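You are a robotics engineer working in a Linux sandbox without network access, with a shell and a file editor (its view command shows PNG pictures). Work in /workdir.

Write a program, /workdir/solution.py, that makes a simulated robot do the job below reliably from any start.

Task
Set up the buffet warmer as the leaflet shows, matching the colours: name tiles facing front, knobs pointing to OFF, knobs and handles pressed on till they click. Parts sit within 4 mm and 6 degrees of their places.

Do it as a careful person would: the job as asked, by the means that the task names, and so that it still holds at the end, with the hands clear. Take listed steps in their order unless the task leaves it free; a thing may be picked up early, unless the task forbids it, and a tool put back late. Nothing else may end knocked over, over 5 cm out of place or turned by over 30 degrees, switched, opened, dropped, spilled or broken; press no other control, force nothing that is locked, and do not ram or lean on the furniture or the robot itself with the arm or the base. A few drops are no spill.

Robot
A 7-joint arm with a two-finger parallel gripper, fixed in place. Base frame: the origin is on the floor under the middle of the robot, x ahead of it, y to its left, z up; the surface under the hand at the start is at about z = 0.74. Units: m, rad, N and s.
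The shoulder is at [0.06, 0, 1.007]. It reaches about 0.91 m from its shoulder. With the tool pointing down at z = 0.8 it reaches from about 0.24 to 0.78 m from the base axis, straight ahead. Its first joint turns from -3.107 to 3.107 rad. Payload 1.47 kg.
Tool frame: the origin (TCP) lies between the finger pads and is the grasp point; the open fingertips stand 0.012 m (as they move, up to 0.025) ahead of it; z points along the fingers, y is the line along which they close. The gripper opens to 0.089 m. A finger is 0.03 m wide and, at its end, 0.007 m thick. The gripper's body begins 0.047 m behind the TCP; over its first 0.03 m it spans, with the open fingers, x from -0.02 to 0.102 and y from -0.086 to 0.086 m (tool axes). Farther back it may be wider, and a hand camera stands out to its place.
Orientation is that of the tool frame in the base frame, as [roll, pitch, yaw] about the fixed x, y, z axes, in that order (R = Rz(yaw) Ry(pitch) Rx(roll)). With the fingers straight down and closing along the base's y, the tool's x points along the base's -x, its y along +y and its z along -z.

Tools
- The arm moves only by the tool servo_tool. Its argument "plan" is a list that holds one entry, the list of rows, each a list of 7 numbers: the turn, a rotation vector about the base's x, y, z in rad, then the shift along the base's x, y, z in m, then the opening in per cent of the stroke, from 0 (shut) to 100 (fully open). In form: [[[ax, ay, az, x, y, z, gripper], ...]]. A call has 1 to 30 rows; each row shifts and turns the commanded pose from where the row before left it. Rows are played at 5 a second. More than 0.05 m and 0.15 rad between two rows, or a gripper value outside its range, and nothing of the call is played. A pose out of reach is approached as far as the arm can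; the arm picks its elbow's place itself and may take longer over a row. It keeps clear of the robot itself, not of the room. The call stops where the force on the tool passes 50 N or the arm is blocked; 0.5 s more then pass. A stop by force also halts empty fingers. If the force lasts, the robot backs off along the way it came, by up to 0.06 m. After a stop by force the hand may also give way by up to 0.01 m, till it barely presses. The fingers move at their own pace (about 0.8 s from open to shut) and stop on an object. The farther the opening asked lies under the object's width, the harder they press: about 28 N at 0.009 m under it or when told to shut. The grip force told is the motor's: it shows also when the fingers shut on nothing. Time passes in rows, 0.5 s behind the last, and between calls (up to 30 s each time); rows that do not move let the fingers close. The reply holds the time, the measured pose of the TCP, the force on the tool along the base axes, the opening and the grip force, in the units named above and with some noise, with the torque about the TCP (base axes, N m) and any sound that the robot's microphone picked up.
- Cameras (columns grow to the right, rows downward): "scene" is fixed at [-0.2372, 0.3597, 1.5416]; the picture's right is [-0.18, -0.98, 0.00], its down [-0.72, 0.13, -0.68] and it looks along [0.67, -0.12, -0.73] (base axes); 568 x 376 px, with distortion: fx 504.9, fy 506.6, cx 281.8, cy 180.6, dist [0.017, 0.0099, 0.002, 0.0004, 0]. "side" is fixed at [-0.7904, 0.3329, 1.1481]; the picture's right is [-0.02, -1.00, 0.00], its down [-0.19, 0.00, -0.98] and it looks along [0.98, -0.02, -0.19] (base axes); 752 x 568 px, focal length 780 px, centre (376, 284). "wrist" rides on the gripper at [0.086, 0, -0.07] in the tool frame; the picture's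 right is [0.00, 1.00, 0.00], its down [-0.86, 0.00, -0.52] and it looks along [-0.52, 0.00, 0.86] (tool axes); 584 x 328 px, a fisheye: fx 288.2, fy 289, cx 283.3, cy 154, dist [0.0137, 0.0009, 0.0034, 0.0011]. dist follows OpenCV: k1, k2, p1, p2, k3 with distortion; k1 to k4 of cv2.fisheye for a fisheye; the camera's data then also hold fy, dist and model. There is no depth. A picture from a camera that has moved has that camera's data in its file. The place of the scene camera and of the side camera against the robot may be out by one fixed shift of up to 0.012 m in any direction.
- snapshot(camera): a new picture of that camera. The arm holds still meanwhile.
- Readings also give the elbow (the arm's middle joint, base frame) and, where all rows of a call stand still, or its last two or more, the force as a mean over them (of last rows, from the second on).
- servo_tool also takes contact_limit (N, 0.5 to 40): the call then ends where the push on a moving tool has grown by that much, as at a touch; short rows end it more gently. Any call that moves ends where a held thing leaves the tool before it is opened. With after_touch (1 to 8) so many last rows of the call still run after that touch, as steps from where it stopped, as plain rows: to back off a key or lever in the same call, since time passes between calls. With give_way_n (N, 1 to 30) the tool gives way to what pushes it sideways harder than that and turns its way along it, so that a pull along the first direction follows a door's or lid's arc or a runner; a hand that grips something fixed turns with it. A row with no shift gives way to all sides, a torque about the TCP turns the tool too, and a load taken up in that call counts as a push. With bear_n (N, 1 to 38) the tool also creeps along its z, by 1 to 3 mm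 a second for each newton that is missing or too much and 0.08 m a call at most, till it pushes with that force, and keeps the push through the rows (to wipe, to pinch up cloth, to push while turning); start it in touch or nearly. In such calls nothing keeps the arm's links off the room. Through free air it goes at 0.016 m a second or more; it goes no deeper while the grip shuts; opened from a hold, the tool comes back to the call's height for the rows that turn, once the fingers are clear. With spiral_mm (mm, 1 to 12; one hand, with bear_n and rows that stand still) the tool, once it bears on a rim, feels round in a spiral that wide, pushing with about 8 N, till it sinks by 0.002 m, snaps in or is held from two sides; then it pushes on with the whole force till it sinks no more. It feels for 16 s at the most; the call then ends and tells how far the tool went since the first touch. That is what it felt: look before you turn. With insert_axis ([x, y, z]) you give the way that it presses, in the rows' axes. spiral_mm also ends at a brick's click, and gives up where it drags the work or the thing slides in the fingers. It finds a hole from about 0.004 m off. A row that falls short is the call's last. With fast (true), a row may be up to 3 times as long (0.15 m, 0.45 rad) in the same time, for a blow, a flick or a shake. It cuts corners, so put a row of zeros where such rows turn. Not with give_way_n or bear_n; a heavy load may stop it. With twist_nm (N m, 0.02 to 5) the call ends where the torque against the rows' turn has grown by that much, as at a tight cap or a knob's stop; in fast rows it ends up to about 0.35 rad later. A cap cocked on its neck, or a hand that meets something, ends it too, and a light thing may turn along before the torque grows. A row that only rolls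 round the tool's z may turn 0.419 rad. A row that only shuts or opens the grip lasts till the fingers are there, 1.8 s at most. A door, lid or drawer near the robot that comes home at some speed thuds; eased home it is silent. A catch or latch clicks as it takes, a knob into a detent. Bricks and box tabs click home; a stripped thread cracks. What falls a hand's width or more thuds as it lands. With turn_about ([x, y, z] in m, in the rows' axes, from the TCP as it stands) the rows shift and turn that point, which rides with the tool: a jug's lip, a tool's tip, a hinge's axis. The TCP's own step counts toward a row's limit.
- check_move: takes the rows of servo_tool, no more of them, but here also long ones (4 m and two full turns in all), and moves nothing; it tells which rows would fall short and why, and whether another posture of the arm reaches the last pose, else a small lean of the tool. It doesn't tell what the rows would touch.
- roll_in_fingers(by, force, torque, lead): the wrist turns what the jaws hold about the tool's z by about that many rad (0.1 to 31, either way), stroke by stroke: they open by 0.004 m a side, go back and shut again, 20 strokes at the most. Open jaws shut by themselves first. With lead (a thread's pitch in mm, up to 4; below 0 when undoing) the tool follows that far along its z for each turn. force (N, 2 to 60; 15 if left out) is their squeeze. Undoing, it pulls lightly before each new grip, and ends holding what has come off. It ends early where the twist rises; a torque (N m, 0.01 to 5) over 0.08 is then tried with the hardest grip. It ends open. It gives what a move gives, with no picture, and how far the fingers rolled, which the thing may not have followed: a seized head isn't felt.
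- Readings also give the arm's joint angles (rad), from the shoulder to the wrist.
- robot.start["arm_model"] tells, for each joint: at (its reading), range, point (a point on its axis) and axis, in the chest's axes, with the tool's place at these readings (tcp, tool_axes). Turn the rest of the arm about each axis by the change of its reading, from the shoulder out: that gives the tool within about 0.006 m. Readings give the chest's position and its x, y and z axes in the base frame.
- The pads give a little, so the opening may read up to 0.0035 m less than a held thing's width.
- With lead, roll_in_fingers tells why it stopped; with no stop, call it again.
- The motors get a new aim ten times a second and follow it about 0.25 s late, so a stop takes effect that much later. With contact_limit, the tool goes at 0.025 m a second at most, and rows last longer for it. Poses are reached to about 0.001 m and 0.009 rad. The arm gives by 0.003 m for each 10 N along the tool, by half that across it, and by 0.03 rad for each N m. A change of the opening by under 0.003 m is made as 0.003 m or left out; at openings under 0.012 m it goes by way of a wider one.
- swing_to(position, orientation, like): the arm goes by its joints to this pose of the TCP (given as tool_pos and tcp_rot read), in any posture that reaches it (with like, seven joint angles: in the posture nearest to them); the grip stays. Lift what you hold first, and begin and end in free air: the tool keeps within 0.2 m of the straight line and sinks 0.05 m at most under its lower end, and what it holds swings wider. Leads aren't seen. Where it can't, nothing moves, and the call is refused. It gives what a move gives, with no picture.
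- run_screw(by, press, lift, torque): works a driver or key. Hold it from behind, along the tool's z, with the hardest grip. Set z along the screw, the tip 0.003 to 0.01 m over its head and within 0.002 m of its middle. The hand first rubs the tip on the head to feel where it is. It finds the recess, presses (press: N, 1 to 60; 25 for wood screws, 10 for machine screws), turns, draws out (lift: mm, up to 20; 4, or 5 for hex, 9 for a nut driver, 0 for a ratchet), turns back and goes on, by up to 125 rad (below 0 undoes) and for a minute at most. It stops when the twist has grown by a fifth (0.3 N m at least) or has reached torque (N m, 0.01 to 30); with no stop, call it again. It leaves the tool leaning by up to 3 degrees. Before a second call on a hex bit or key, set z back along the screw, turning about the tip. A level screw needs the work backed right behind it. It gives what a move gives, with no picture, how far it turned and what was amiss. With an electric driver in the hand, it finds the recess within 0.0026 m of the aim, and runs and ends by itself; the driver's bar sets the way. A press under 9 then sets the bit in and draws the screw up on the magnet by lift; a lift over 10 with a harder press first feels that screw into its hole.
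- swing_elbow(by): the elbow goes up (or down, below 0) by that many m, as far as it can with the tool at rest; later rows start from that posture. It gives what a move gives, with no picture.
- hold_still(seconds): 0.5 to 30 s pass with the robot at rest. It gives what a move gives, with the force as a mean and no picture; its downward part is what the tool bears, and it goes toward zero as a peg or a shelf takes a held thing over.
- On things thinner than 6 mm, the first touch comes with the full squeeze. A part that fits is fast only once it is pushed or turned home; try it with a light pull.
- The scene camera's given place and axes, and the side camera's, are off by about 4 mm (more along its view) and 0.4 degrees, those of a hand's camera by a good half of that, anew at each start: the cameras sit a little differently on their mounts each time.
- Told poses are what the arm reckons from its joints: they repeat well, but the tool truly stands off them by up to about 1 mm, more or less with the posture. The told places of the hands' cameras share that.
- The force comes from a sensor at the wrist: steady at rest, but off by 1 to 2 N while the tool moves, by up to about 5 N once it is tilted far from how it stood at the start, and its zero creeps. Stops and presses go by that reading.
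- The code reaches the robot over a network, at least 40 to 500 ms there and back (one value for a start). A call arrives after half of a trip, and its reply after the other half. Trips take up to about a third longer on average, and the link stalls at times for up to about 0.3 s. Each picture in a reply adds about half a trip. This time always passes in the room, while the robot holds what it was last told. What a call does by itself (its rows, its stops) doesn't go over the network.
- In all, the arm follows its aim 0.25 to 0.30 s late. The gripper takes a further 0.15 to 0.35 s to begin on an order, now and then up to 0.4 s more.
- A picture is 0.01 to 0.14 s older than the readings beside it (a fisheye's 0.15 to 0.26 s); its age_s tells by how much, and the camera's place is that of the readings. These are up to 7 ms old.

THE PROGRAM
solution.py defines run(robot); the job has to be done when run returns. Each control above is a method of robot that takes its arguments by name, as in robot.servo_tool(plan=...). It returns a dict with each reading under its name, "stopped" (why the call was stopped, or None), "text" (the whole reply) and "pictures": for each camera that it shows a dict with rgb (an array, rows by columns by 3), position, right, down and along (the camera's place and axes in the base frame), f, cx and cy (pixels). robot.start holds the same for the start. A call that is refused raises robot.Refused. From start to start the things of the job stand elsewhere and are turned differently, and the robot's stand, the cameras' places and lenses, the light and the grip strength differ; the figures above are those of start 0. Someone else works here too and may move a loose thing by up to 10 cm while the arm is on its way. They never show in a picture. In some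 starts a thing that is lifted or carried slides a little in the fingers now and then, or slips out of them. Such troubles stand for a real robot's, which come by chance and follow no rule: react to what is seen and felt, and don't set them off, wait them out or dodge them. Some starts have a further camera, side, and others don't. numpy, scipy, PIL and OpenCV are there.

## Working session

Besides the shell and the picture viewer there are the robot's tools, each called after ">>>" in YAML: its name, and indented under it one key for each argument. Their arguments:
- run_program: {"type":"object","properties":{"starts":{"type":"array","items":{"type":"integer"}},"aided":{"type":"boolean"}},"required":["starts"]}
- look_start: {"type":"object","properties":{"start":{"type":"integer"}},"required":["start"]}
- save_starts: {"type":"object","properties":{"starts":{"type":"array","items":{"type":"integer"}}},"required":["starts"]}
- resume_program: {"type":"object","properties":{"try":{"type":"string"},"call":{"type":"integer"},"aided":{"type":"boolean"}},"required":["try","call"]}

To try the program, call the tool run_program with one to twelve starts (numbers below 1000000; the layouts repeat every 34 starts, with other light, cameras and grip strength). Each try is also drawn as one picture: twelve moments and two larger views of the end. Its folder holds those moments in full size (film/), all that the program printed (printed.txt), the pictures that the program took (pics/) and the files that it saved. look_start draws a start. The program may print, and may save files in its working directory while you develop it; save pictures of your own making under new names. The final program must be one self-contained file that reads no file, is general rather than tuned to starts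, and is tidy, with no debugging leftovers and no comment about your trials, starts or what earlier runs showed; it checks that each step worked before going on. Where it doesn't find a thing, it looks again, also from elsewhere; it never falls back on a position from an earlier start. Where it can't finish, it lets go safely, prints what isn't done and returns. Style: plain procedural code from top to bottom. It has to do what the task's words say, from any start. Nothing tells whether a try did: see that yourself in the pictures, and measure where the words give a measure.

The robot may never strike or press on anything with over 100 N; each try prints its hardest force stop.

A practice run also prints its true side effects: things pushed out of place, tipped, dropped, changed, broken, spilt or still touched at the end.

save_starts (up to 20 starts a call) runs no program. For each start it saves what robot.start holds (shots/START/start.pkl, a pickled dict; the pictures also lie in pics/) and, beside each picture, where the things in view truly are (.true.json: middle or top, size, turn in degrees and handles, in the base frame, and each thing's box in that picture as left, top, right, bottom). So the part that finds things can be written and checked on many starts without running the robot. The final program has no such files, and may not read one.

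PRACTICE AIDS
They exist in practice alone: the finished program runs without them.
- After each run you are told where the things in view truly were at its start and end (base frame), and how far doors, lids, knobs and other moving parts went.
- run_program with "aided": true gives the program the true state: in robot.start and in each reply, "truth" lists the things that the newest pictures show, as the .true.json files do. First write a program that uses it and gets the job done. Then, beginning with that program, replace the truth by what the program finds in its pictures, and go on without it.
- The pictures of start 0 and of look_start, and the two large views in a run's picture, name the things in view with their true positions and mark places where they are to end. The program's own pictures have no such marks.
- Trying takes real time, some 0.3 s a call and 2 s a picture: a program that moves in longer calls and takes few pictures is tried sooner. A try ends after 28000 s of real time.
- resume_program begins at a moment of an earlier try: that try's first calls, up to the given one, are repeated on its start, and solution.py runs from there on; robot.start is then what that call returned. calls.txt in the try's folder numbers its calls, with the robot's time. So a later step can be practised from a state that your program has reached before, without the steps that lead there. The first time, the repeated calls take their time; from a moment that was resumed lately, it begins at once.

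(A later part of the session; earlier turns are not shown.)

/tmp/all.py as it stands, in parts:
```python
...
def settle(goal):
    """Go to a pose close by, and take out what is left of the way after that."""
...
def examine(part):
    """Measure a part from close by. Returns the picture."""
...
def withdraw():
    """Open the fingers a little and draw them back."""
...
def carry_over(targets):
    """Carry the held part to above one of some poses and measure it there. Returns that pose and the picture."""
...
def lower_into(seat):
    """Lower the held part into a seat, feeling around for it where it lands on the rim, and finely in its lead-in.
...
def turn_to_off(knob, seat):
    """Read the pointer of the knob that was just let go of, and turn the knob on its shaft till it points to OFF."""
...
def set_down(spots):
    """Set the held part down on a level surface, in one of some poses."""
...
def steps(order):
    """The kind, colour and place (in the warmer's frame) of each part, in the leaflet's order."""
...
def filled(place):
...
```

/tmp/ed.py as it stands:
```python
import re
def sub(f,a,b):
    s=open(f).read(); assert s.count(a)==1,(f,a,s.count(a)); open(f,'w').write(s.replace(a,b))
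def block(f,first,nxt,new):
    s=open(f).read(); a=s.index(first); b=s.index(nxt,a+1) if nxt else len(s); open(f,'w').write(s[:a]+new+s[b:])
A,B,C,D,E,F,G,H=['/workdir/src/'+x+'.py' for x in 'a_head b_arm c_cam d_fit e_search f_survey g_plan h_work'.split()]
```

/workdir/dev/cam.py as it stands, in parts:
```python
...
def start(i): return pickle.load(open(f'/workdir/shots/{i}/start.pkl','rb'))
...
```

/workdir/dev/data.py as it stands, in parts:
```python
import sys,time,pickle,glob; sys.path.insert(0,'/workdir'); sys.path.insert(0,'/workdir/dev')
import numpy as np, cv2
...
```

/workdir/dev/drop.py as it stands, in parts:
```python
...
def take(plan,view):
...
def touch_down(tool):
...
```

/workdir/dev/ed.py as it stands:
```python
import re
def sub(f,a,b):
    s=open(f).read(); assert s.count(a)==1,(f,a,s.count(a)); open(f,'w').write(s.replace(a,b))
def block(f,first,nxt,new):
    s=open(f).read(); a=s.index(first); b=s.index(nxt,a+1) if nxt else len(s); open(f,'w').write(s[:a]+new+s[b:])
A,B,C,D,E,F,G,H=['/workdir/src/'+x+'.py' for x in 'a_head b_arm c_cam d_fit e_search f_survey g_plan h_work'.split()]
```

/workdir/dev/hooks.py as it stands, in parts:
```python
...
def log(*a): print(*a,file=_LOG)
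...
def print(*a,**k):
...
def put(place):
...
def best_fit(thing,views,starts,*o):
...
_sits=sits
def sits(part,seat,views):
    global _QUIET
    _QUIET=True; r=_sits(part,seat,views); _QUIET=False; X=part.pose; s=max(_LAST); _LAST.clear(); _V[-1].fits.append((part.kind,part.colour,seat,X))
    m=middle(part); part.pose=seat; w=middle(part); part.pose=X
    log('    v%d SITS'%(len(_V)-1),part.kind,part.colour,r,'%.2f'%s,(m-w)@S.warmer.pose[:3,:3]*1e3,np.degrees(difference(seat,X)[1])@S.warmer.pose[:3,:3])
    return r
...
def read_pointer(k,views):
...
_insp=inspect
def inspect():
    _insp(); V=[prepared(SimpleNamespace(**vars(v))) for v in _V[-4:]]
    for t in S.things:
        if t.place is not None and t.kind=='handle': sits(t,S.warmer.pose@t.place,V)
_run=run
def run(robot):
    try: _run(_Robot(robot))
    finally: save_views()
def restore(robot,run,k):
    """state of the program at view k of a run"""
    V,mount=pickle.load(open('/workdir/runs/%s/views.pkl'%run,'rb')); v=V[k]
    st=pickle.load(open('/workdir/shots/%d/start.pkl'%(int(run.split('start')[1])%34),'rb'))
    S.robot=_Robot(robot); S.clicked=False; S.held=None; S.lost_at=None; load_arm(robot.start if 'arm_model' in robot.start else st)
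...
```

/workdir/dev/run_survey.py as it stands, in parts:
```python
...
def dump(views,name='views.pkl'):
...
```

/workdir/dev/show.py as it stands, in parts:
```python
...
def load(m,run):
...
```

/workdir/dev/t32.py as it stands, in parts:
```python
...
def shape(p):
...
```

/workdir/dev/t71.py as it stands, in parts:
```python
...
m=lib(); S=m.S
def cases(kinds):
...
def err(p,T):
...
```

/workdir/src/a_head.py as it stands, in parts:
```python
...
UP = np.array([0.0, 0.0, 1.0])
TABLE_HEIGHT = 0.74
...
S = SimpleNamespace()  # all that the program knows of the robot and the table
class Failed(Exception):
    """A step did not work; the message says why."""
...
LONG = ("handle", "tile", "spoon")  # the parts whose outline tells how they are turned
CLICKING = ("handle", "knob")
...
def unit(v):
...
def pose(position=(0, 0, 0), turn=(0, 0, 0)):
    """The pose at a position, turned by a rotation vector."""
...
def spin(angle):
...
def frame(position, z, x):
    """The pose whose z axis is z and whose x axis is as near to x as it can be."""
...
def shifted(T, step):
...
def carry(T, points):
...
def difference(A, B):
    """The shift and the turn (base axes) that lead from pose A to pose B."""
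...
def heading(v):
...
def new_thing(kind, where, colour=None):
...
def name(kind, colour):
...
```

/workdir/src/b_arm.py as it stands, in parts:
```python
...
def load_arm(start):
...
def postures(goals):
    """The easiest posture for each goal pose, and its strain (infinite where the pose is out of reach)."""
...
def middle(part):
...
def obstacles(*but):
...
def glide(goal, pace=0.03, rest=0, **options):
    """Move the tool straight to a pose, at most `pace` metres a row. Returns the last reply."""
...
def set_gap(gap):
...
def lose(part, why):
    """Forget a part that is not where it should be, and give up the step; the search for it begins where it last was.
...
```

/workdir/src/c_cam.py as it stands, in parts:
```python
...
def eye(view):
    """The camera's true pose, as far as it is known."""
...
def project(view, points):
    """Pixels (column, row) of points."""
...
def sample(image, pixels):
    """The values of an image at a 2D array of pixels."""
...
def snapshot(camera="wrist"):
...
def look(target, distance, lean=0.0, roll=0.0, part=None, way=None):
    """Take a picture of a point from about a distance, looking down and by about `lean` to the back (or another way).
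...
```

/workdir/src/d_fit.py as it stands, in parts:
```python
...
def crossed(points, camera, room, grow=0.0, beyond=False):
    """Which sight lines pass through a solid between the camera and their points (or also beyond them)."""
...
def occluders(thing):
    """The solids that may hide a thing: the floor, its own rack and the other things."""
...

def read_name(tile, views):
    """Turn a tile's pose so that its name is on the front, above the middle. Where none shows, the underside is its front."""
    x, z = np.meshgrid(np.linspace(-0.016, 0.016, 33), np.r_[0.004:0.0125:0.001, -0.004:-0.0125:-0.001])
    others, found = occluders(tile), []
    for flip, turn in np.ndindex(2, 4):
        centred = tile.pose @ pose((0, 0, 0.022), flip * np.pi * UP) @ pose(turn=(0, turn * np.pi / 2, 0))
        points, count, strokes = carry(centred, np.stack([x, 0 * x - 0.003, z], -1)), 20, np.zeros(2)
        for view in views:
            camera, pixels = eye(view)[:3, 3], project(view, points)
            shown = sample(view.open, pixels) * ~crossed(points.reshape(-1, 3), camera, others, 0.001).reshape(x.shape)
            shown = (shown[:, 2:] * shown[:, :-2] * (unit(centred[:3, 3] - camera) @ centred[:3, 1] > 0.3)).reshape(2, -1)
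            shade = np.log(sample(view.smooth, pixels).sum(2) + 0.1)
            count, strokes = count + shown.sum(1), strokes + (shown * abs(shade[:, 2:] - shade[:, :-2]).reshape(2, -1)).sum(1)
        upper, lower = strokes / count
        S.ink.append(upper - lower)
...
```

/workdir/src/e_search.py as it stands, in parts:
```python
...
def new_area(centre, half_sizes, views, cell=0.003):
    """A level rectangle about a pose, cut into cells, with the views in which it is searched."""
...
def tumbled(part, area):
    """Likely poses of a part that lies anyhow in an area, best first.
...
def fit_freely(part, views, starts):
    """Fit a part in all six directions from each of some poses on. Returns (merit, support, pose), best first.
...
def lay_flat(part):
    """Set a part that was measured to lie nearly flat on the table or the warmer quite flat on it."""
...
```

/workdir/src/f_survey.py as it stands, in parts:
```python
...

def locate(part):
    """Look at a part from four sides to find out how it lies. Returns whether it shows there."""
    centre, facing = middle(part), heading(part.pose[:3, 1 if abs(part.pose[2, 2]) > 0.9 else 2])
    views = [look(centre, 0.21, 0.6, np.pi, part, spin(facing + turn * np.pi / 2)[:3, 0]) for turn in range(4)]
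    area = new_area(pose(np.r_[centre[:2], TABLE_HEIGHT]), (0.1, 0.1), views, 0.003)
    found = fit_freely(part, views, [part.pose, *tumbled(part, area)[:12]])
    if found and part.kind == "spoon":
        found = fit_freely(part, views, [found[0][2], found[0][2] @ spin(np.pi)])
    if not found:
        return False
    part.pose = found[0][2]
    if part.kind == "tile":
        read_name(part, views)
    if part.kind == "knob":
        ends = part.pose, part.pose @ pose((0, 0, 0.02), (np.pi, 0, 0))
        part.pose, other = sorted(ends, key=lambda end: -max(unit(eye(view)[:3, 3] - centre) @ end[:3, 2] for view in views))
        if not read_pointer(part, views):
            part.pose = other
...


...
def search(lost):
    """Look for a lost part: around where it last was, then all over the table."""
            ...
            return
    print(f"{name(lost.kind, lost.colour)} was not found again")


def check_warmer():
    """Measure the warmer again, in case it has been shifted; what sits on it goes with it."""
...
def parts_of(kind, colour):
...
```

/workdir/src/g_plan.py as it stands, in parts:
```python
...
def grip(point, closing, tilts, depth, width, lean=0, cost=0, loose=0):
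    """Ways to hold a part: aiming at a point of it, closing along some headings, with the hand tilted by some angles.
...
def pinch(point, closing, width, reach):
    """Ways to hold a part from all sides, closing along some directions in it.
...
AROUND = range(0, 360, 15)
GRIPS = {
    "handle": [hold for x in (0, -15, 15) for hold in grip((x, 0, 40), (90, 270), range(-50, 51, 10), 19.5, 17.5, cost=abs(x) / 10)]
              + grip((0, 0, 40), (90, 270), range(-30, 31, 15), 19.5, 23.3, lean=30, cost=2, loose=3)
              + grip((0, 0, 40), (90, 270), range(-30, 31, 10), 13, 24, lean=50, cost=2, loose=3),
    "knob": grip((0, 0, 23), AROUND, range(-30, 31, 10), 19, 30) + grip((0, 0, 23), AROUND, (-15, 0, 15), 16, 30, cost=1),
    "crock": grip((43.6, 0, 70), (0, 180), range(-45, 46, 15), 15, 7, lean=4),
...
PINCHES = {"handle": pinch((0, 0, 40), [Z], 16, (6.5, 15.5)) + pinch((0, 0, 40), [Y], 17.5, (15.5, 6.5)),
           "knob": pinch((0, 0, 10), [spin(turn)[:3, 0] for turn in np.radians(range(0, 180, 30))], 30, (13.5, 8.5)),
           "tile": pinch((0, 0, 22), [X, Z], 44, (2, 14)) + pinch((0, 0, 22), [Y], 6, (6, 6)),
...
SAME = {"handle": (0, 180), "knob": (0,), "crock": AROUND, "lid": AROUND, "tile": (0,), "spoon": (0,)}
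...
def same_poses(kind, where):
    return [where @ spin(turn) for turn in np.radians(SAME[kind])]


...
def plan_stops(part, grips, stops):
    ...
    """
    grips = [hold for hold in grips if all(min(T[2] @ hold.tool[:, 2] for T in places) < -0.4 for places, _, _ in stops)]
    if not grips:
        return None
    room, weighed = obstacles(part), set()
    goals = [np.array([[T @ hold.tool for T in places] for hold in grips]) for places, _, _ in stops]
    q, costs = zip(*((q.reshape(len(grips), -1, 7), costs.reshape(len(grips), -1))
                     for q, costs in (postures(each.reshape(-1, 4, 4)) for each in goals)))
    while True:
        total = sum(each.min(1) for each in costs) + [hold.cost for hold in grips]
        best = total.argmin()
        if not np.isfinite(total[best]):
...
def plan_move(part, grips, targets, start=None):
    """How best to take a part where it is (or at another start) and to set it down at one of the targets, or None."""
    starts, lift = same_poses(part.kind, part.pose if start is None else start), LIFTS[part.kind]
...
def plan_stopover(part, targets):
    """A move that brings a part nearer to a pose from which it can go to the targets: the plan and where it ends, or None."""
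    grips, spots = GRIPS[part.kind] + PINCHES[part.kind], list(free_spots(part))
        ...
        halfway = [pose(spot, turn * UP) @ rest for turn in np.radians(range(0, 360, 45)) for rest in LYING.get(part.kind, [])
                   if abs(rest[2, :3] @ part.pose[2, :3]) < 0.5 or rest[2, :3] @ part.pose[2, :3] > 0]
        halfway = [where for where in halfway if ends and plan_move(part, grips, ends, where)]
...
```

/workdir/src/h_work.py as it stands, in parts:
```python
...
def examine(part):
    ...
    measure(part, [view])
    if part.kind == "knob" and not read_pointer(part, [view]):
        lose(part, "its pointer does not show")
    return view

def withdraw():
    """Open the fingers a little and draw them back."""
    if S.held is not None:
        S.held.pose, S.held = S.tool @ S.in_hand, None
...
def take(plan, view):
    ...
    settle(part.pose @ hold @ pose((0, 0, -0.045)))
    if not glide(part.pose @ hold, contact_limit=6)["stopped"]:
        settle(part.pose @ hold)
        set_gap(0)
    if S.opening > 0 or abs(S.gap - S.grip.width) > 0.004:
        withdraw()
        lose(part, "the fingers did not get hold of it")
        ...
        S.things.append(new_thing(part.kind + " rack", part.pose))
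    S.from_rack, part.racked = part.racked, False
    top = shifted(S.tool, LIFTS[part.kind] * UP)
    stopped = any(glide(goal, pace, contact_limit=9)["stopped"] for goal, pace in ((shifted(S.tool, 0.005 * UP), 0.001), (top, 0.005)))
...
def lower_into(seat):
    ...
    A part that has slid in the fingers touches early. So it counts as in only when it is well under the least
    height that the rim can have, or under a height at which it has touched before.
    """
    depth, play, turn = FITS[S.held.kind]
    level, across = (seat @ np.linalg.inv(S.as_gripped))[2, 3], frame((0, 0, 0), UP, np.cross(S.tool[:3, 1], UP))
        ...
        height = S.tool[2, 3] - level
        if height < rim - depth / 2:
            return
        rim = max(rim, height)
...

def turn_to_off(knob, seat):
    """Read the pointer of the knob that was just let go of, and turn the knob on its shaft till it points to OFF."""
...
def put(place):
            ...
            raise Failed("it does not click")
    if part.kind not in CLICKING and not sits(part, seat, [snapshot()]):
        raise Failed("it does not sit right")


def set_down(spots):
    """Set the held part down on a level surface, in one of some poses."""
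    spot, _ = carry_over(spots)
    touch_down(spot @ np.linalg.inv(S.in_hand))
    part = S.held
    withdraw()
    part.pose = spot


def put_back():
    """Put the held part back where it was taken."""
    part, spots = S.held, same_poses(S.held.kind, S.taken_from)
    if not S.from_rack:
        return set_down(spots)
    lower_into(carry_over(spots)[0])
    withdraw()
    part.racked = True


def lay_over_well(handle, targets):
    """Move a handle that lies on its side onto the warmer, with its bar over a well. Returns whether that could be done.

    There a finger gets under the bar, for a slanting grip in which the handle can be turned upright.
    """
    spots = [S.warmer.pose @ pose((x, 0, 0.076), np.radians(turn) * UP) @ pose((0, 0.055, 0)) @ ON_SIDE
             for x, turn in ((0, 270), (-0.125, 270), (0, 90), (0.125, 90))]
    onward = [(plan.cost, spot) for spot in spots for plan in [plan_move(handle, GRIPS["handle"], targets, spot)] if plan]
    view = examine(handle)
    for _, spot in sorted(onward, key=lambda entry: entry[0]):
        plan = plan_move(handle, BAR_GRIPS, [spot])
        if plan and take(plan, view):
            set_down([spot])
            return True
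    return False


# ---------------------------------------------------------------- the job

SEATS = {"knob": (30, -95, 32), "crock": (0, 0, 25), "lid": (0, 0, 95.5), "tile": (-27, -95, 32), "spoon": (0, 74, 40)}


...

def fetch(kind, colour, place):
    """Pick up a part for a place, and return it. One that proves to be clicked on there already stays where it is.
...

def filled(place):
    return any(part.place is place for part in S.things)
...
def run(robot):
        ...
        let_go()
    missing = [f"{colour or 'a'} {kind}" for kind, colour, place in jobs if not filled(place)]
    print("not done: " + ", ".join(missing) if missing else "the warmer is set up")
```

```bash
cd /workdir; python - <<'E'
import sys; sys.path.insert(0,'/workdir/dev')
from ed import *
sub(G,"if abs(rest[2, :3] @ part.pose[2, :3]) < 0.5 or rest[2, :3] @ part.pose[2, :3] > 0]","if rest[2, :3] @ part.pose[2, :3] > -0.5]")
sub(G,"pinch((0, 0, 10), [spin(turn)[:3, 0] for turn in np.radians(range(0, 180, 30))], 30,","pinch((0, 0, 10), [X], 30,")
sub(G,'''    return [where @ spin(turn) for turn in np.radians(SAME[kind])]
''','''    """The poses in which a part looks the same. A knob's pointer counts only while it is on top."""
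    return [where @ spin(turn) for turn in np.radians(AROUND if kind == "knob" and where[2, 2] < 0.5 else SAME[kind])]
''')
block(G,"    grips = [hold for hold in grips if all(","    while True:",'''    grips = [hold for hold in grips if all(min(T[2] @ hold.tool[:, 2] for T in places) < -0.4 for places, _, _ in stops)]
    if not grips:
        return None
    room, weighed = obstacles(part), set()
    goals = [np.array([[T @ hold.tool for T in places] for hold in grips]) for places, _, _ in stops]
    q, costs = [np.zeros((*each.shape[:2], 7)) for each in goals], [np.full(each.shape[:2], np.inf) for each in goals]
    for n, each in enumerate(goals):
        from_above = each[..., 2, 2] < -0.4
        q[n][from_above], costs[n][from_above] = postures(each[from_above])
''')
sub(G,'''the plan and where it ends, or None."""''','''or None."""''')
sub(G,"from which it can go to the targets: or None.","from which it can go to the targets, or None.")
sub(F,'''    print(f"{name(lost.kind, lost.colour)} was not found again")
''','''    raise Failed(f"{name(lost.kind, lost.colour)} was not found")
''')
# work
sub(H,'''    if part.kind == "knob" and not read_pointer(part, [view]):
        lose(''','''    if part.kind == "knob" and part.pose[2, 2] > 0.5 and not read_pointer(part, [view]):
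        part.fallen = True
        lose(''')
sub(H,'''    if not glide(part.pose @ hold, contact_limit=6)["stopped"]:
        settle(part.pose @ hold)
        set_gap(0)
''','''    if not glide(part.pose @ hold, contact_limit=6)["stopped"]:
        settle(part.pose @ hold)
    if np.linalg.norm(difference(S.tool, part.pose @ hold)[0]) < 0.003:
        set_gap(0)
''')
sub(H,'''    height that the rim can have, or under a height at which it has touched before.
''','''    height that the rim can have, or under a height at which it has touched before.
    A lid's seat is too shallow to be felt, and wide enough to be hit.
''') if 0 else None
sub(H,'''or under a height at which it has touched before.
    """''','''or under a height at which it has touched before.
    A lid's seat is too shallow to be felt, and wide enough to be hit at once.
    """''')
sub(H,"        if height < rim - depth / 2:\n","        if height < rim - depth / 2 or S.held.kind == \"lid\":\n")
block(H,"def sits(","def turn_to_off(",'''def is_at(part, seat):
    """Whether a part is in a seat, straight and all the way down."""
    turn = difference(seat, part.pose)[1] if part.kind in LONG else np.cross(seat[:3, 2], part.pose[:3, 2])
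    return np.linalg.norm(middle(part) - middle(new_thing(part.kind, seat))) < 0.0034 and np.linalg.norm(turn) < np.radians(5)


def sits(part, seat, views):
    """Whether a part sits right in a seat, by some pictures or, in doubt, by a look from all sides."""
    leans = [(0, 0, 0)] + [lean * way for lean in (-0.11, 0.11, -0.24, 0.24) for way in (X, Y) if part.kind in LONG]
    part.pose = seat
    support = best_fit(part, views, [seat @ pose(turn=lean) for lean in leans],
                       (0.002, 0.002, 0.002, 0.04, 0.04, 0.06 * (part.kind in LONG)), (8, 4, 2), seat)
    part.fallen |= support < 0.33 or not is_at(part, seat)
    return not part.fallen or (locate(part) and is_at(part, seat))


''')
block(H,"def set_down(","# ---------------------------------------------------------------- the job",'''def set_down(spots):
    """Set the held part down in one of some poses: in a rack or on a level surface."""
    part, (spot, _) = S.held, carry_over(spots)
    if any(np.linalg.norm(rack.pose[:3, 3] - spot[:3, 3]) < 0.004 for rack in parts_of(part.kind + " rack", None)):
        lower_into(spot)
    else:
        touch_down(spot @ np.linalg.inv(S.in_hand))
    withdraw()
    part.pose = spot
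    if part.fallen and not locate(part):
        lose(part, "it is not where it was set down")


def put_back():
    set_down(same_poses(S.held.kind, S.taken_from))


def put_down_here():
    S.held.fallen = True
    glide(shifted(S.tool, (TABLE_HEIGHT - S.tool[2, 3]) * UP), pace=0.005, contact_limit=4)
    withdraw()


def let_go():
    """Put down what the hand holds: back where it was taken or, failing that, on whatever is under it."""
    for put_down in (put_back, put_down_here):
        try:
            if S.held is not None:
                put_down()
        except (Failed, S.robot.Refused) as why:
            print(f"putting down: {why}")


def turn_over(part, view, targets):
    """Take a part that no grip can bring to its targets, and set it down in a better pose."""
    plan = plan_stopover(part, targets)
    if plan is None:
        raise Failed("no grip reaches both it and its place")
    try:
        if not take(plan, view):
            raise Failed("it does not come free")
        set_down([plan.stations[1].tool @ S.as_gripped])
    except Failed:
        let_go()
        raise


''')
sub(H,'''    S.from_rack, part.racked = part.racked, False
''','''    part.racked = False
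''')
sub(H,'''        withdraw()
        part.racked = S.from_rack
''','''        withdraw()
''')
block(H,"def fetch(","def filled(",'''def loose_parts(kind, colour):
    return [part for part in parts_of(kind, colour) if part.place is None]


def is_near(part, target):
    return np.linalg.norm(part.pose[:3, 3] - target[:3, 3]) < 0.02


def effort(part, targets):
    """A part that is at the targets comes first, then one that is in the way or on its side, then the easiest to bring."""
    if is_near(part, targets[0]):
        return -2
    plan = plan_move(part, GRIPS[part.kind], targets)
    if (part.fallen or part.pose[2, 2] < 0.5) and (plan or plan_stopover(part, targets)):
        return -1
    return plan.cost if plan else np.inf


def fetch(kind, colour, place):
    """Pick up a part for a place, and return it. One that proves to be in that place already stays where it is."""
    seat = S.warmer.pose @ place
    targets, loose = same_poses(kind, seat), loose_parts(kind, colour)
    part = min(loose, key=lambda part: effort(part, targets)) if len(loose) > 1 else loose[0]
    if kind not in CLICKING and is_at(part, seat) and sits(part, seat, [examine(part)]):
        return part
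    for _ in range(4):
        view = examine(part)
        plan, there = plan_move(part, GRIPS[kind], targets), is_near(part, seat)
        if plan is None:
            turn_over(part, view, targets)
        elif take(plan, view) or (there and kind in CLICKING):
            return part
        else:
            raise Failed("it does not come free")
    raise Failed("it cannot be turned upright")


def do_step(kind, colour, place):
    """Bring a part to its place, starting over after a mishap."""
    carried = 0
    for _ in range(7):
        try:
            if carried and S.lost is None:
                check_warmer()
            if S.held is not None and carried > 1:
                S.grip.cost += 1
                let_go()
            if S.lost is not None or not loose_parts(kind, colour):
                search(S.lost or new_thing(kind, S.table_top.pose, colour))
            part, carried = (S.held, carried + 1) if S.held else (fetch(kind, colour, place), 1)
            if S.held is not None:
                put(place)
            if kind == "knob":
                turn_to_off(part, S.warmer.pose @ place)
            part.place = place
            return
        except Failed as why:
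            print(f"{name(kind, colour)}: {why}")
    let_go()


''')
block(H,"def inspect(","def run(",'''def inspect():
    """Look over the lids, tiles and spoons on the warmer; those that do not sit right count as loose again."""
    views = [look(carry(S.warmer.pose, np.array([x, y, z])), distance, lean, roll, way=S.warmer.pose[:3, 1])
             for x, y, z, distance, lean, roll in ((-0.11, -0.09, 0.07, 0.21, 0.9, np.pi), (0.06, -0.09, 0.07, 0.21, 0.9, np.pi),
                                                   (0.1, 0.02, 0.08, 0.27, 0.2, 0), (-0.1, 0.02, 0.08, 0.27, 0.2, 0))]
    for part in list(S.things):
        if part.place is not None and part.kind in ("lid", "tile", "spoon") and not sits(part, S.warmer.pose @ part.place, views):
            print(f"{name(part.kind, part.colour)}: it no longer sits right")
            part.place = None


''')
sub(H,'''[f"{colour or 'a'} {kind}" for kind''','''[name(kind, colour) for kind''')
E
grep -n "from_rack\|lost_at\|BAR_GRIPS\|search_again" src/* dev/hooks.py dev/drop.py | cut -c1-150
```

```text
dev/hooks.py:122:    S.robot=_Robot(robot); S.clicked=False; S.held=None; S.lost_at=None; load_arm(robot.start if 'arm_model' in robot.start else st)
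dev/hooks.py:133:        S.in_hand=S.as_gripped=v.held[1]; S.grip=SimpleNamespace(tool=np.linalg.inv(S.in_hand),width=v.gap,cost=0,loose=0); S.gripped
```

```bash
cd /workdir; python - <<'E'
import sys; sys.path.insert(0,'/workdir/dev')
from ed import *
block(H,"def sits(","def turn_to_off(",'''def check_seat(part, seat, views):
    """Make sure that a part sits right in a seat: by some pictures or, in doubt, by a look from all sides."""
    leans = [(0, 0, 0)] + [lean * way for lean in (-0.11, 0.11, -0.24, 0.24) for way in (X, Y) if part.kind in LONG]
    support = best_fit(part, views, [seat @ pose(turn=lean) for lean in leans],
                       (0.002, 0.002, 0.002, 0.04, 0.04, 0.06 * (part.kind in LONG)), (8, 4, 2), seat)
    part.fallen |= support < 0.33 or not is_at(part, seat)
    if part.fallen and not locate(part):
        lose(part, "it is not in its place")
    if not is_at(part, seat):
        raise Failed("it does not sit right")


''')
sub(H,'''    if part.kind not in CLICKING and not sits(part, seat, [snapshot()]):
        raise Failed("it does not sit right")
''','''    if part.kind not in CLICKING:
        check_seat(part, seat, [snapshot()])
''')
sub(H," and sits(part, seat, [examine(part)]):",":")
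sub(H,'''    for part in list(S.things):
        if part.place is not None and part.kind in ("lid", "tile", "spoon") and not sits(part, S.warmer.pose @ part.place, views):
            print(f"{name(part.kind, part.colour)}: it no longer sits right")
            part.place = None
''','''    for part in [part for part in S.things if part.place is not None and part.kind in ("lid", "tile", "spoon")]:
        try:
            check_seat(part, S.warmer.pose @ part.place, views)
        except Failed as why:
            print(f"{name(part.kind, part.colour)}: {why}")
            part.place = None
''')
block(D,"def read_name(",None,'''def read_name(tile, views, expected):
    """Turn a tile's pose so that its name is on the front, above the middle; in doubt, as near as can be to what is expected."""
    x, z = np.meshgrid(np.linspace(-0.016, 0.016, 33), np.r_[0.004:0.0125:0.001, -0.004:-0.0125:-0.001])
    others, found = occluders(tile), []
    for flip, turn in np.ndindex(2, 4):
        centred = tile.pose @ pose((0, 0, 0.022), flip * np.pi * UP) @ pose(turn=(0, turn * np.pi / 2, 0))
        points = carry(centred, np.stack([x, 0 * x - 0.003, z], -1))
        count, strokes = 20, np.array([1.2, 0.4])  # a face that does not show beats a blank one
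        for view in views:
            camera, pixels = eye(view)[:3, 3], project(view, points)
            shown = sample(view.open, pixels) * ~crossed(points.reshape(-1, 3), camera, others, 0.001).reshape(x.shape)
            shown = (shown[:, 2:] * shown[:, :-2] * (unit(centred[:3, 3] - camera) @ centred[:3, 1] > 0.3)).reshape(2, -1)
            shade = np.log(sample(view.smooth, pixels).sum(2) + 0.1)
            count, strokes = count + shown.sum(1), strokes + (shown * abs(shade[:, 2:] - shade[:, :-2]).reshape(2, -1)).sum(1)
        upper, lower = strokes / count
        S.ink.append(upper - lower)
        found.append((upper - lower - 0.004 * np.linalg.norm(difference(expected, centred)[1]), centred @ pose((0, 0, -0.022))))
    tile.pose = max(found, key=lambda entry: entry[0])[1]
''')
block(F,"def locate(","    if part.kind == \"knob\":",'''def locate(part):
    """Look at a part from four sides to find out how it lies. Returns whether it shows there."""
    centre, expected = middle(part), part.pose
    facing = heading(expected[:3, 1 if abs(expected[2, 2]) > 0.9 else 2])
    views = [look(centre, 0.21, 0.6, np.pi, part, spin(facing + turn * np.pi / 2)[:3, 0]) for turn in range(4)]
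    area = new_area(pose(np.r_[centre[:2], TABLE_HEIGHT]), (0.1, 0.1), views, 0.003)
    found = fit_freely(part, views, [expected, *tumbled(part, area)[:12]])
    part.pose = found[0][2] if found else expected
    if not found:
        return False
    if part.kind == "spoon":
        sides = sorted((part.pose, part.pose @ spin(np.pi)), key=lambda side: -side[:3, 1] @ expected[:3, 1])
        best_fit(part, views, sides, (0.002, 0.002, 0.002, 0.03, 0.03, 0.1), (3, 2, 2), part.pose)
    if part.kind == "tile":
        read_name(part, views, expected)
''')
E
cd dev; cat > t75.py <<'E'
from t71 import *
import os
def scene(name):
    st=pickle.load(open('/workdir/shots/%d/start.pkl'%(int(name[:2])%34),'rb')); m.load_arm(st); S.ink=[]
    for t in S.things: t.fallen=False
    S.things=[t for t in S.things if t.kind!='unseen']
for name,kind,col,views,lost,T in cases(sys.argv[1].split(',')):
    scene(name); f='/tmp/pose_%s.pkl'%name; p=m.new_thing(kind,np.eye(4),col)
    if os.path.exists(f): p.pose=pickle.load(open(f,'rb'))
    else:
        F=m.tumbled(p,m.new_area(m.frame(np.r_[lost[:2],.74],m.UP,S.table_top.pose[:3,0]),(.22,.22),views,.004)); F=m.fit_freely(p,views,F[:20])
        if not F: print(name,'none'); continue
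        p.pose=F[0][2]; pickle.dump(p.pose,open(f,'wb'))
    if kind=='tile': m.read_name(p,views,np.eye(4)); print('   ink',np.round(S.ink,3)*100)
    if kind=='knob':
        if p.pose[2,2]<0: p.pose=p.pose@m.pose((0,0,.02),(np.pi,0,0))
        if not m.read_pointer(p,views): p.pose=p.pose@m.pose((0,0,.02),(np.pi,0,0))
    m.lay_flat(p); S.things.append(p); out=[err(p,T)]
    place=[j[2] for j in m.steps(m.COLOURS) if j[:2]==(kind,col)][1 if kind in('knob','lid') else 0]; targets=m.same_poses(kind,S.warmer.pose@place)
    for hop in range(4):
        t0=time.time(); plan=m.plan_move(p,m.GRIPS[kind],targets)
        if plan: out.append('direct %.1f'%plan.cost); break
        plan=m.plan_stopover(p,targets)
        if not plan: out.append('NONE %.0fs'%(time.time()-t0)); break
        p.pose=plan.stations[1].tool@np.linalg.inv(plan.grip.tool)
        out.append('hop w%.0f c%.1f tilt%.0f,%.0f ->%.0f %.0fs'%(plan.grip.width*1e3,plan.cost,*[np.degrees(np.arccos(-s.tool[2,2])) for s in plan.stations],np.degrees(np.arccos(min(p.pose[2,2],1))),time.time()-t0))
    print(name,kind,*out,flush=True)
E
export OMP_NUM_THREADS=1; (python t75.py knob,tile > /tmp/o1 2>&1 &  python t75.py spoon,crock,lid > /tmp/o2 2>&1; wait); cat /tmp/o1 /tmp/o2 | sed 's/array//g; s/[()]//g' | tr -d "'"
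```

```text
Still running in the background as job /tmp/bash_jobs.1000/377e810c43e9 (pid 10013).
```

```bash
ls /tmp/bash_jobs.1000/377e810c43e9; cat /tmp/bash_jobs.1000/377e810c43e9/rc 2>/dev/null; echo ---; cat /tmp/o1; echo ---; cat /tmp/o2; ps aux | grep python | head
```

```text
pid
stderr
stdout
waiter
---
68:20 none
68:25 knob ('2mm', 42, 43) NONE 263s
68:30 knob ('2mm', 42, 43) NONE 266s
   ink [ 0.  -0.2  0.2  0.4  4.   4.   4.   4. ]
68:43 tile ('3mm', 63, 68) hop w44 c3.3 tilt17,10 ->90 10s hop w44 c6.2 tilt40,50 ->0 1s direct 1.2
68:48 none
   ink [ 1.5  0.2 -1.1  0.2  4.   4.   4.   4. ]
68:53 tile ('1mm', 12, 14) direct 1.9
69:21 knob ('0mm', 0, 0) direct 1.7
69:26 knob ('1mm', 0, 0) direct 3.7
---
68:38 none
68:58 spoon ('25mm', 148, 40) NONE 79s
68:63 spoon ('4mm', 90, 90) NONE 50s
68:68 spoon ('1mm', 89, 89) hop w12 c6.3 tilt0,0 ->90 13s hop w12 c3.1 tilt40,50 ->0 3s direct 0.7
69:55 none
69:60 spoon ('3mm', 63, 66) hop w12 c1.0 tilt3,60 ->0 3s direct 3.7
69:65 spoon ('2mm', 92, 90) NONE 52s
72:58 spoon ('2mm', 89, 89) NONE 47s
72:63 spoon ('2mm', 93, 89) hop w12 c5.9 tilt18,20 ->90 19s hop w34 c5.2 tilt50,40 ->0 3s direct 2.7
72:68 none
76:61 none
76:66 spoon ('3mm', 27, 31) direct 0.9
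76:71 spoon ('3mm', 110, 114) hop w12 c2.9 tilt11,10 ->90 16s hop w12 c5.9 tilt30,60 ->0 2s direct 0.6
77:19 none
77:24 crock ('2mm', 48, 48) direct 1.4
77:29 crock ('1mm', 0, 0) direct 1.2
77:34 lid ('1mm', 30, 31) direct 0.1
77:39 none
77:44 none
78:19 crock ('0mm', 40, 39) direct 1.3
78:24 crock ('4mm', 79, 84) NONE 4s
78:29 crock ('4mm', 4, 0) direct 1.2
78:34 none
78:39 lid ('2mm', 29, 29) direct 0.2
78:44 none
82:19 none
82:24 crock ('1mm', 0, 0) direct 2.0
82:29 crock ('1mm', 0, 0) direct 1.2
agent    10047  0.0  0.0   4320  2636 ?        S    21:23   0:00 grep python
```

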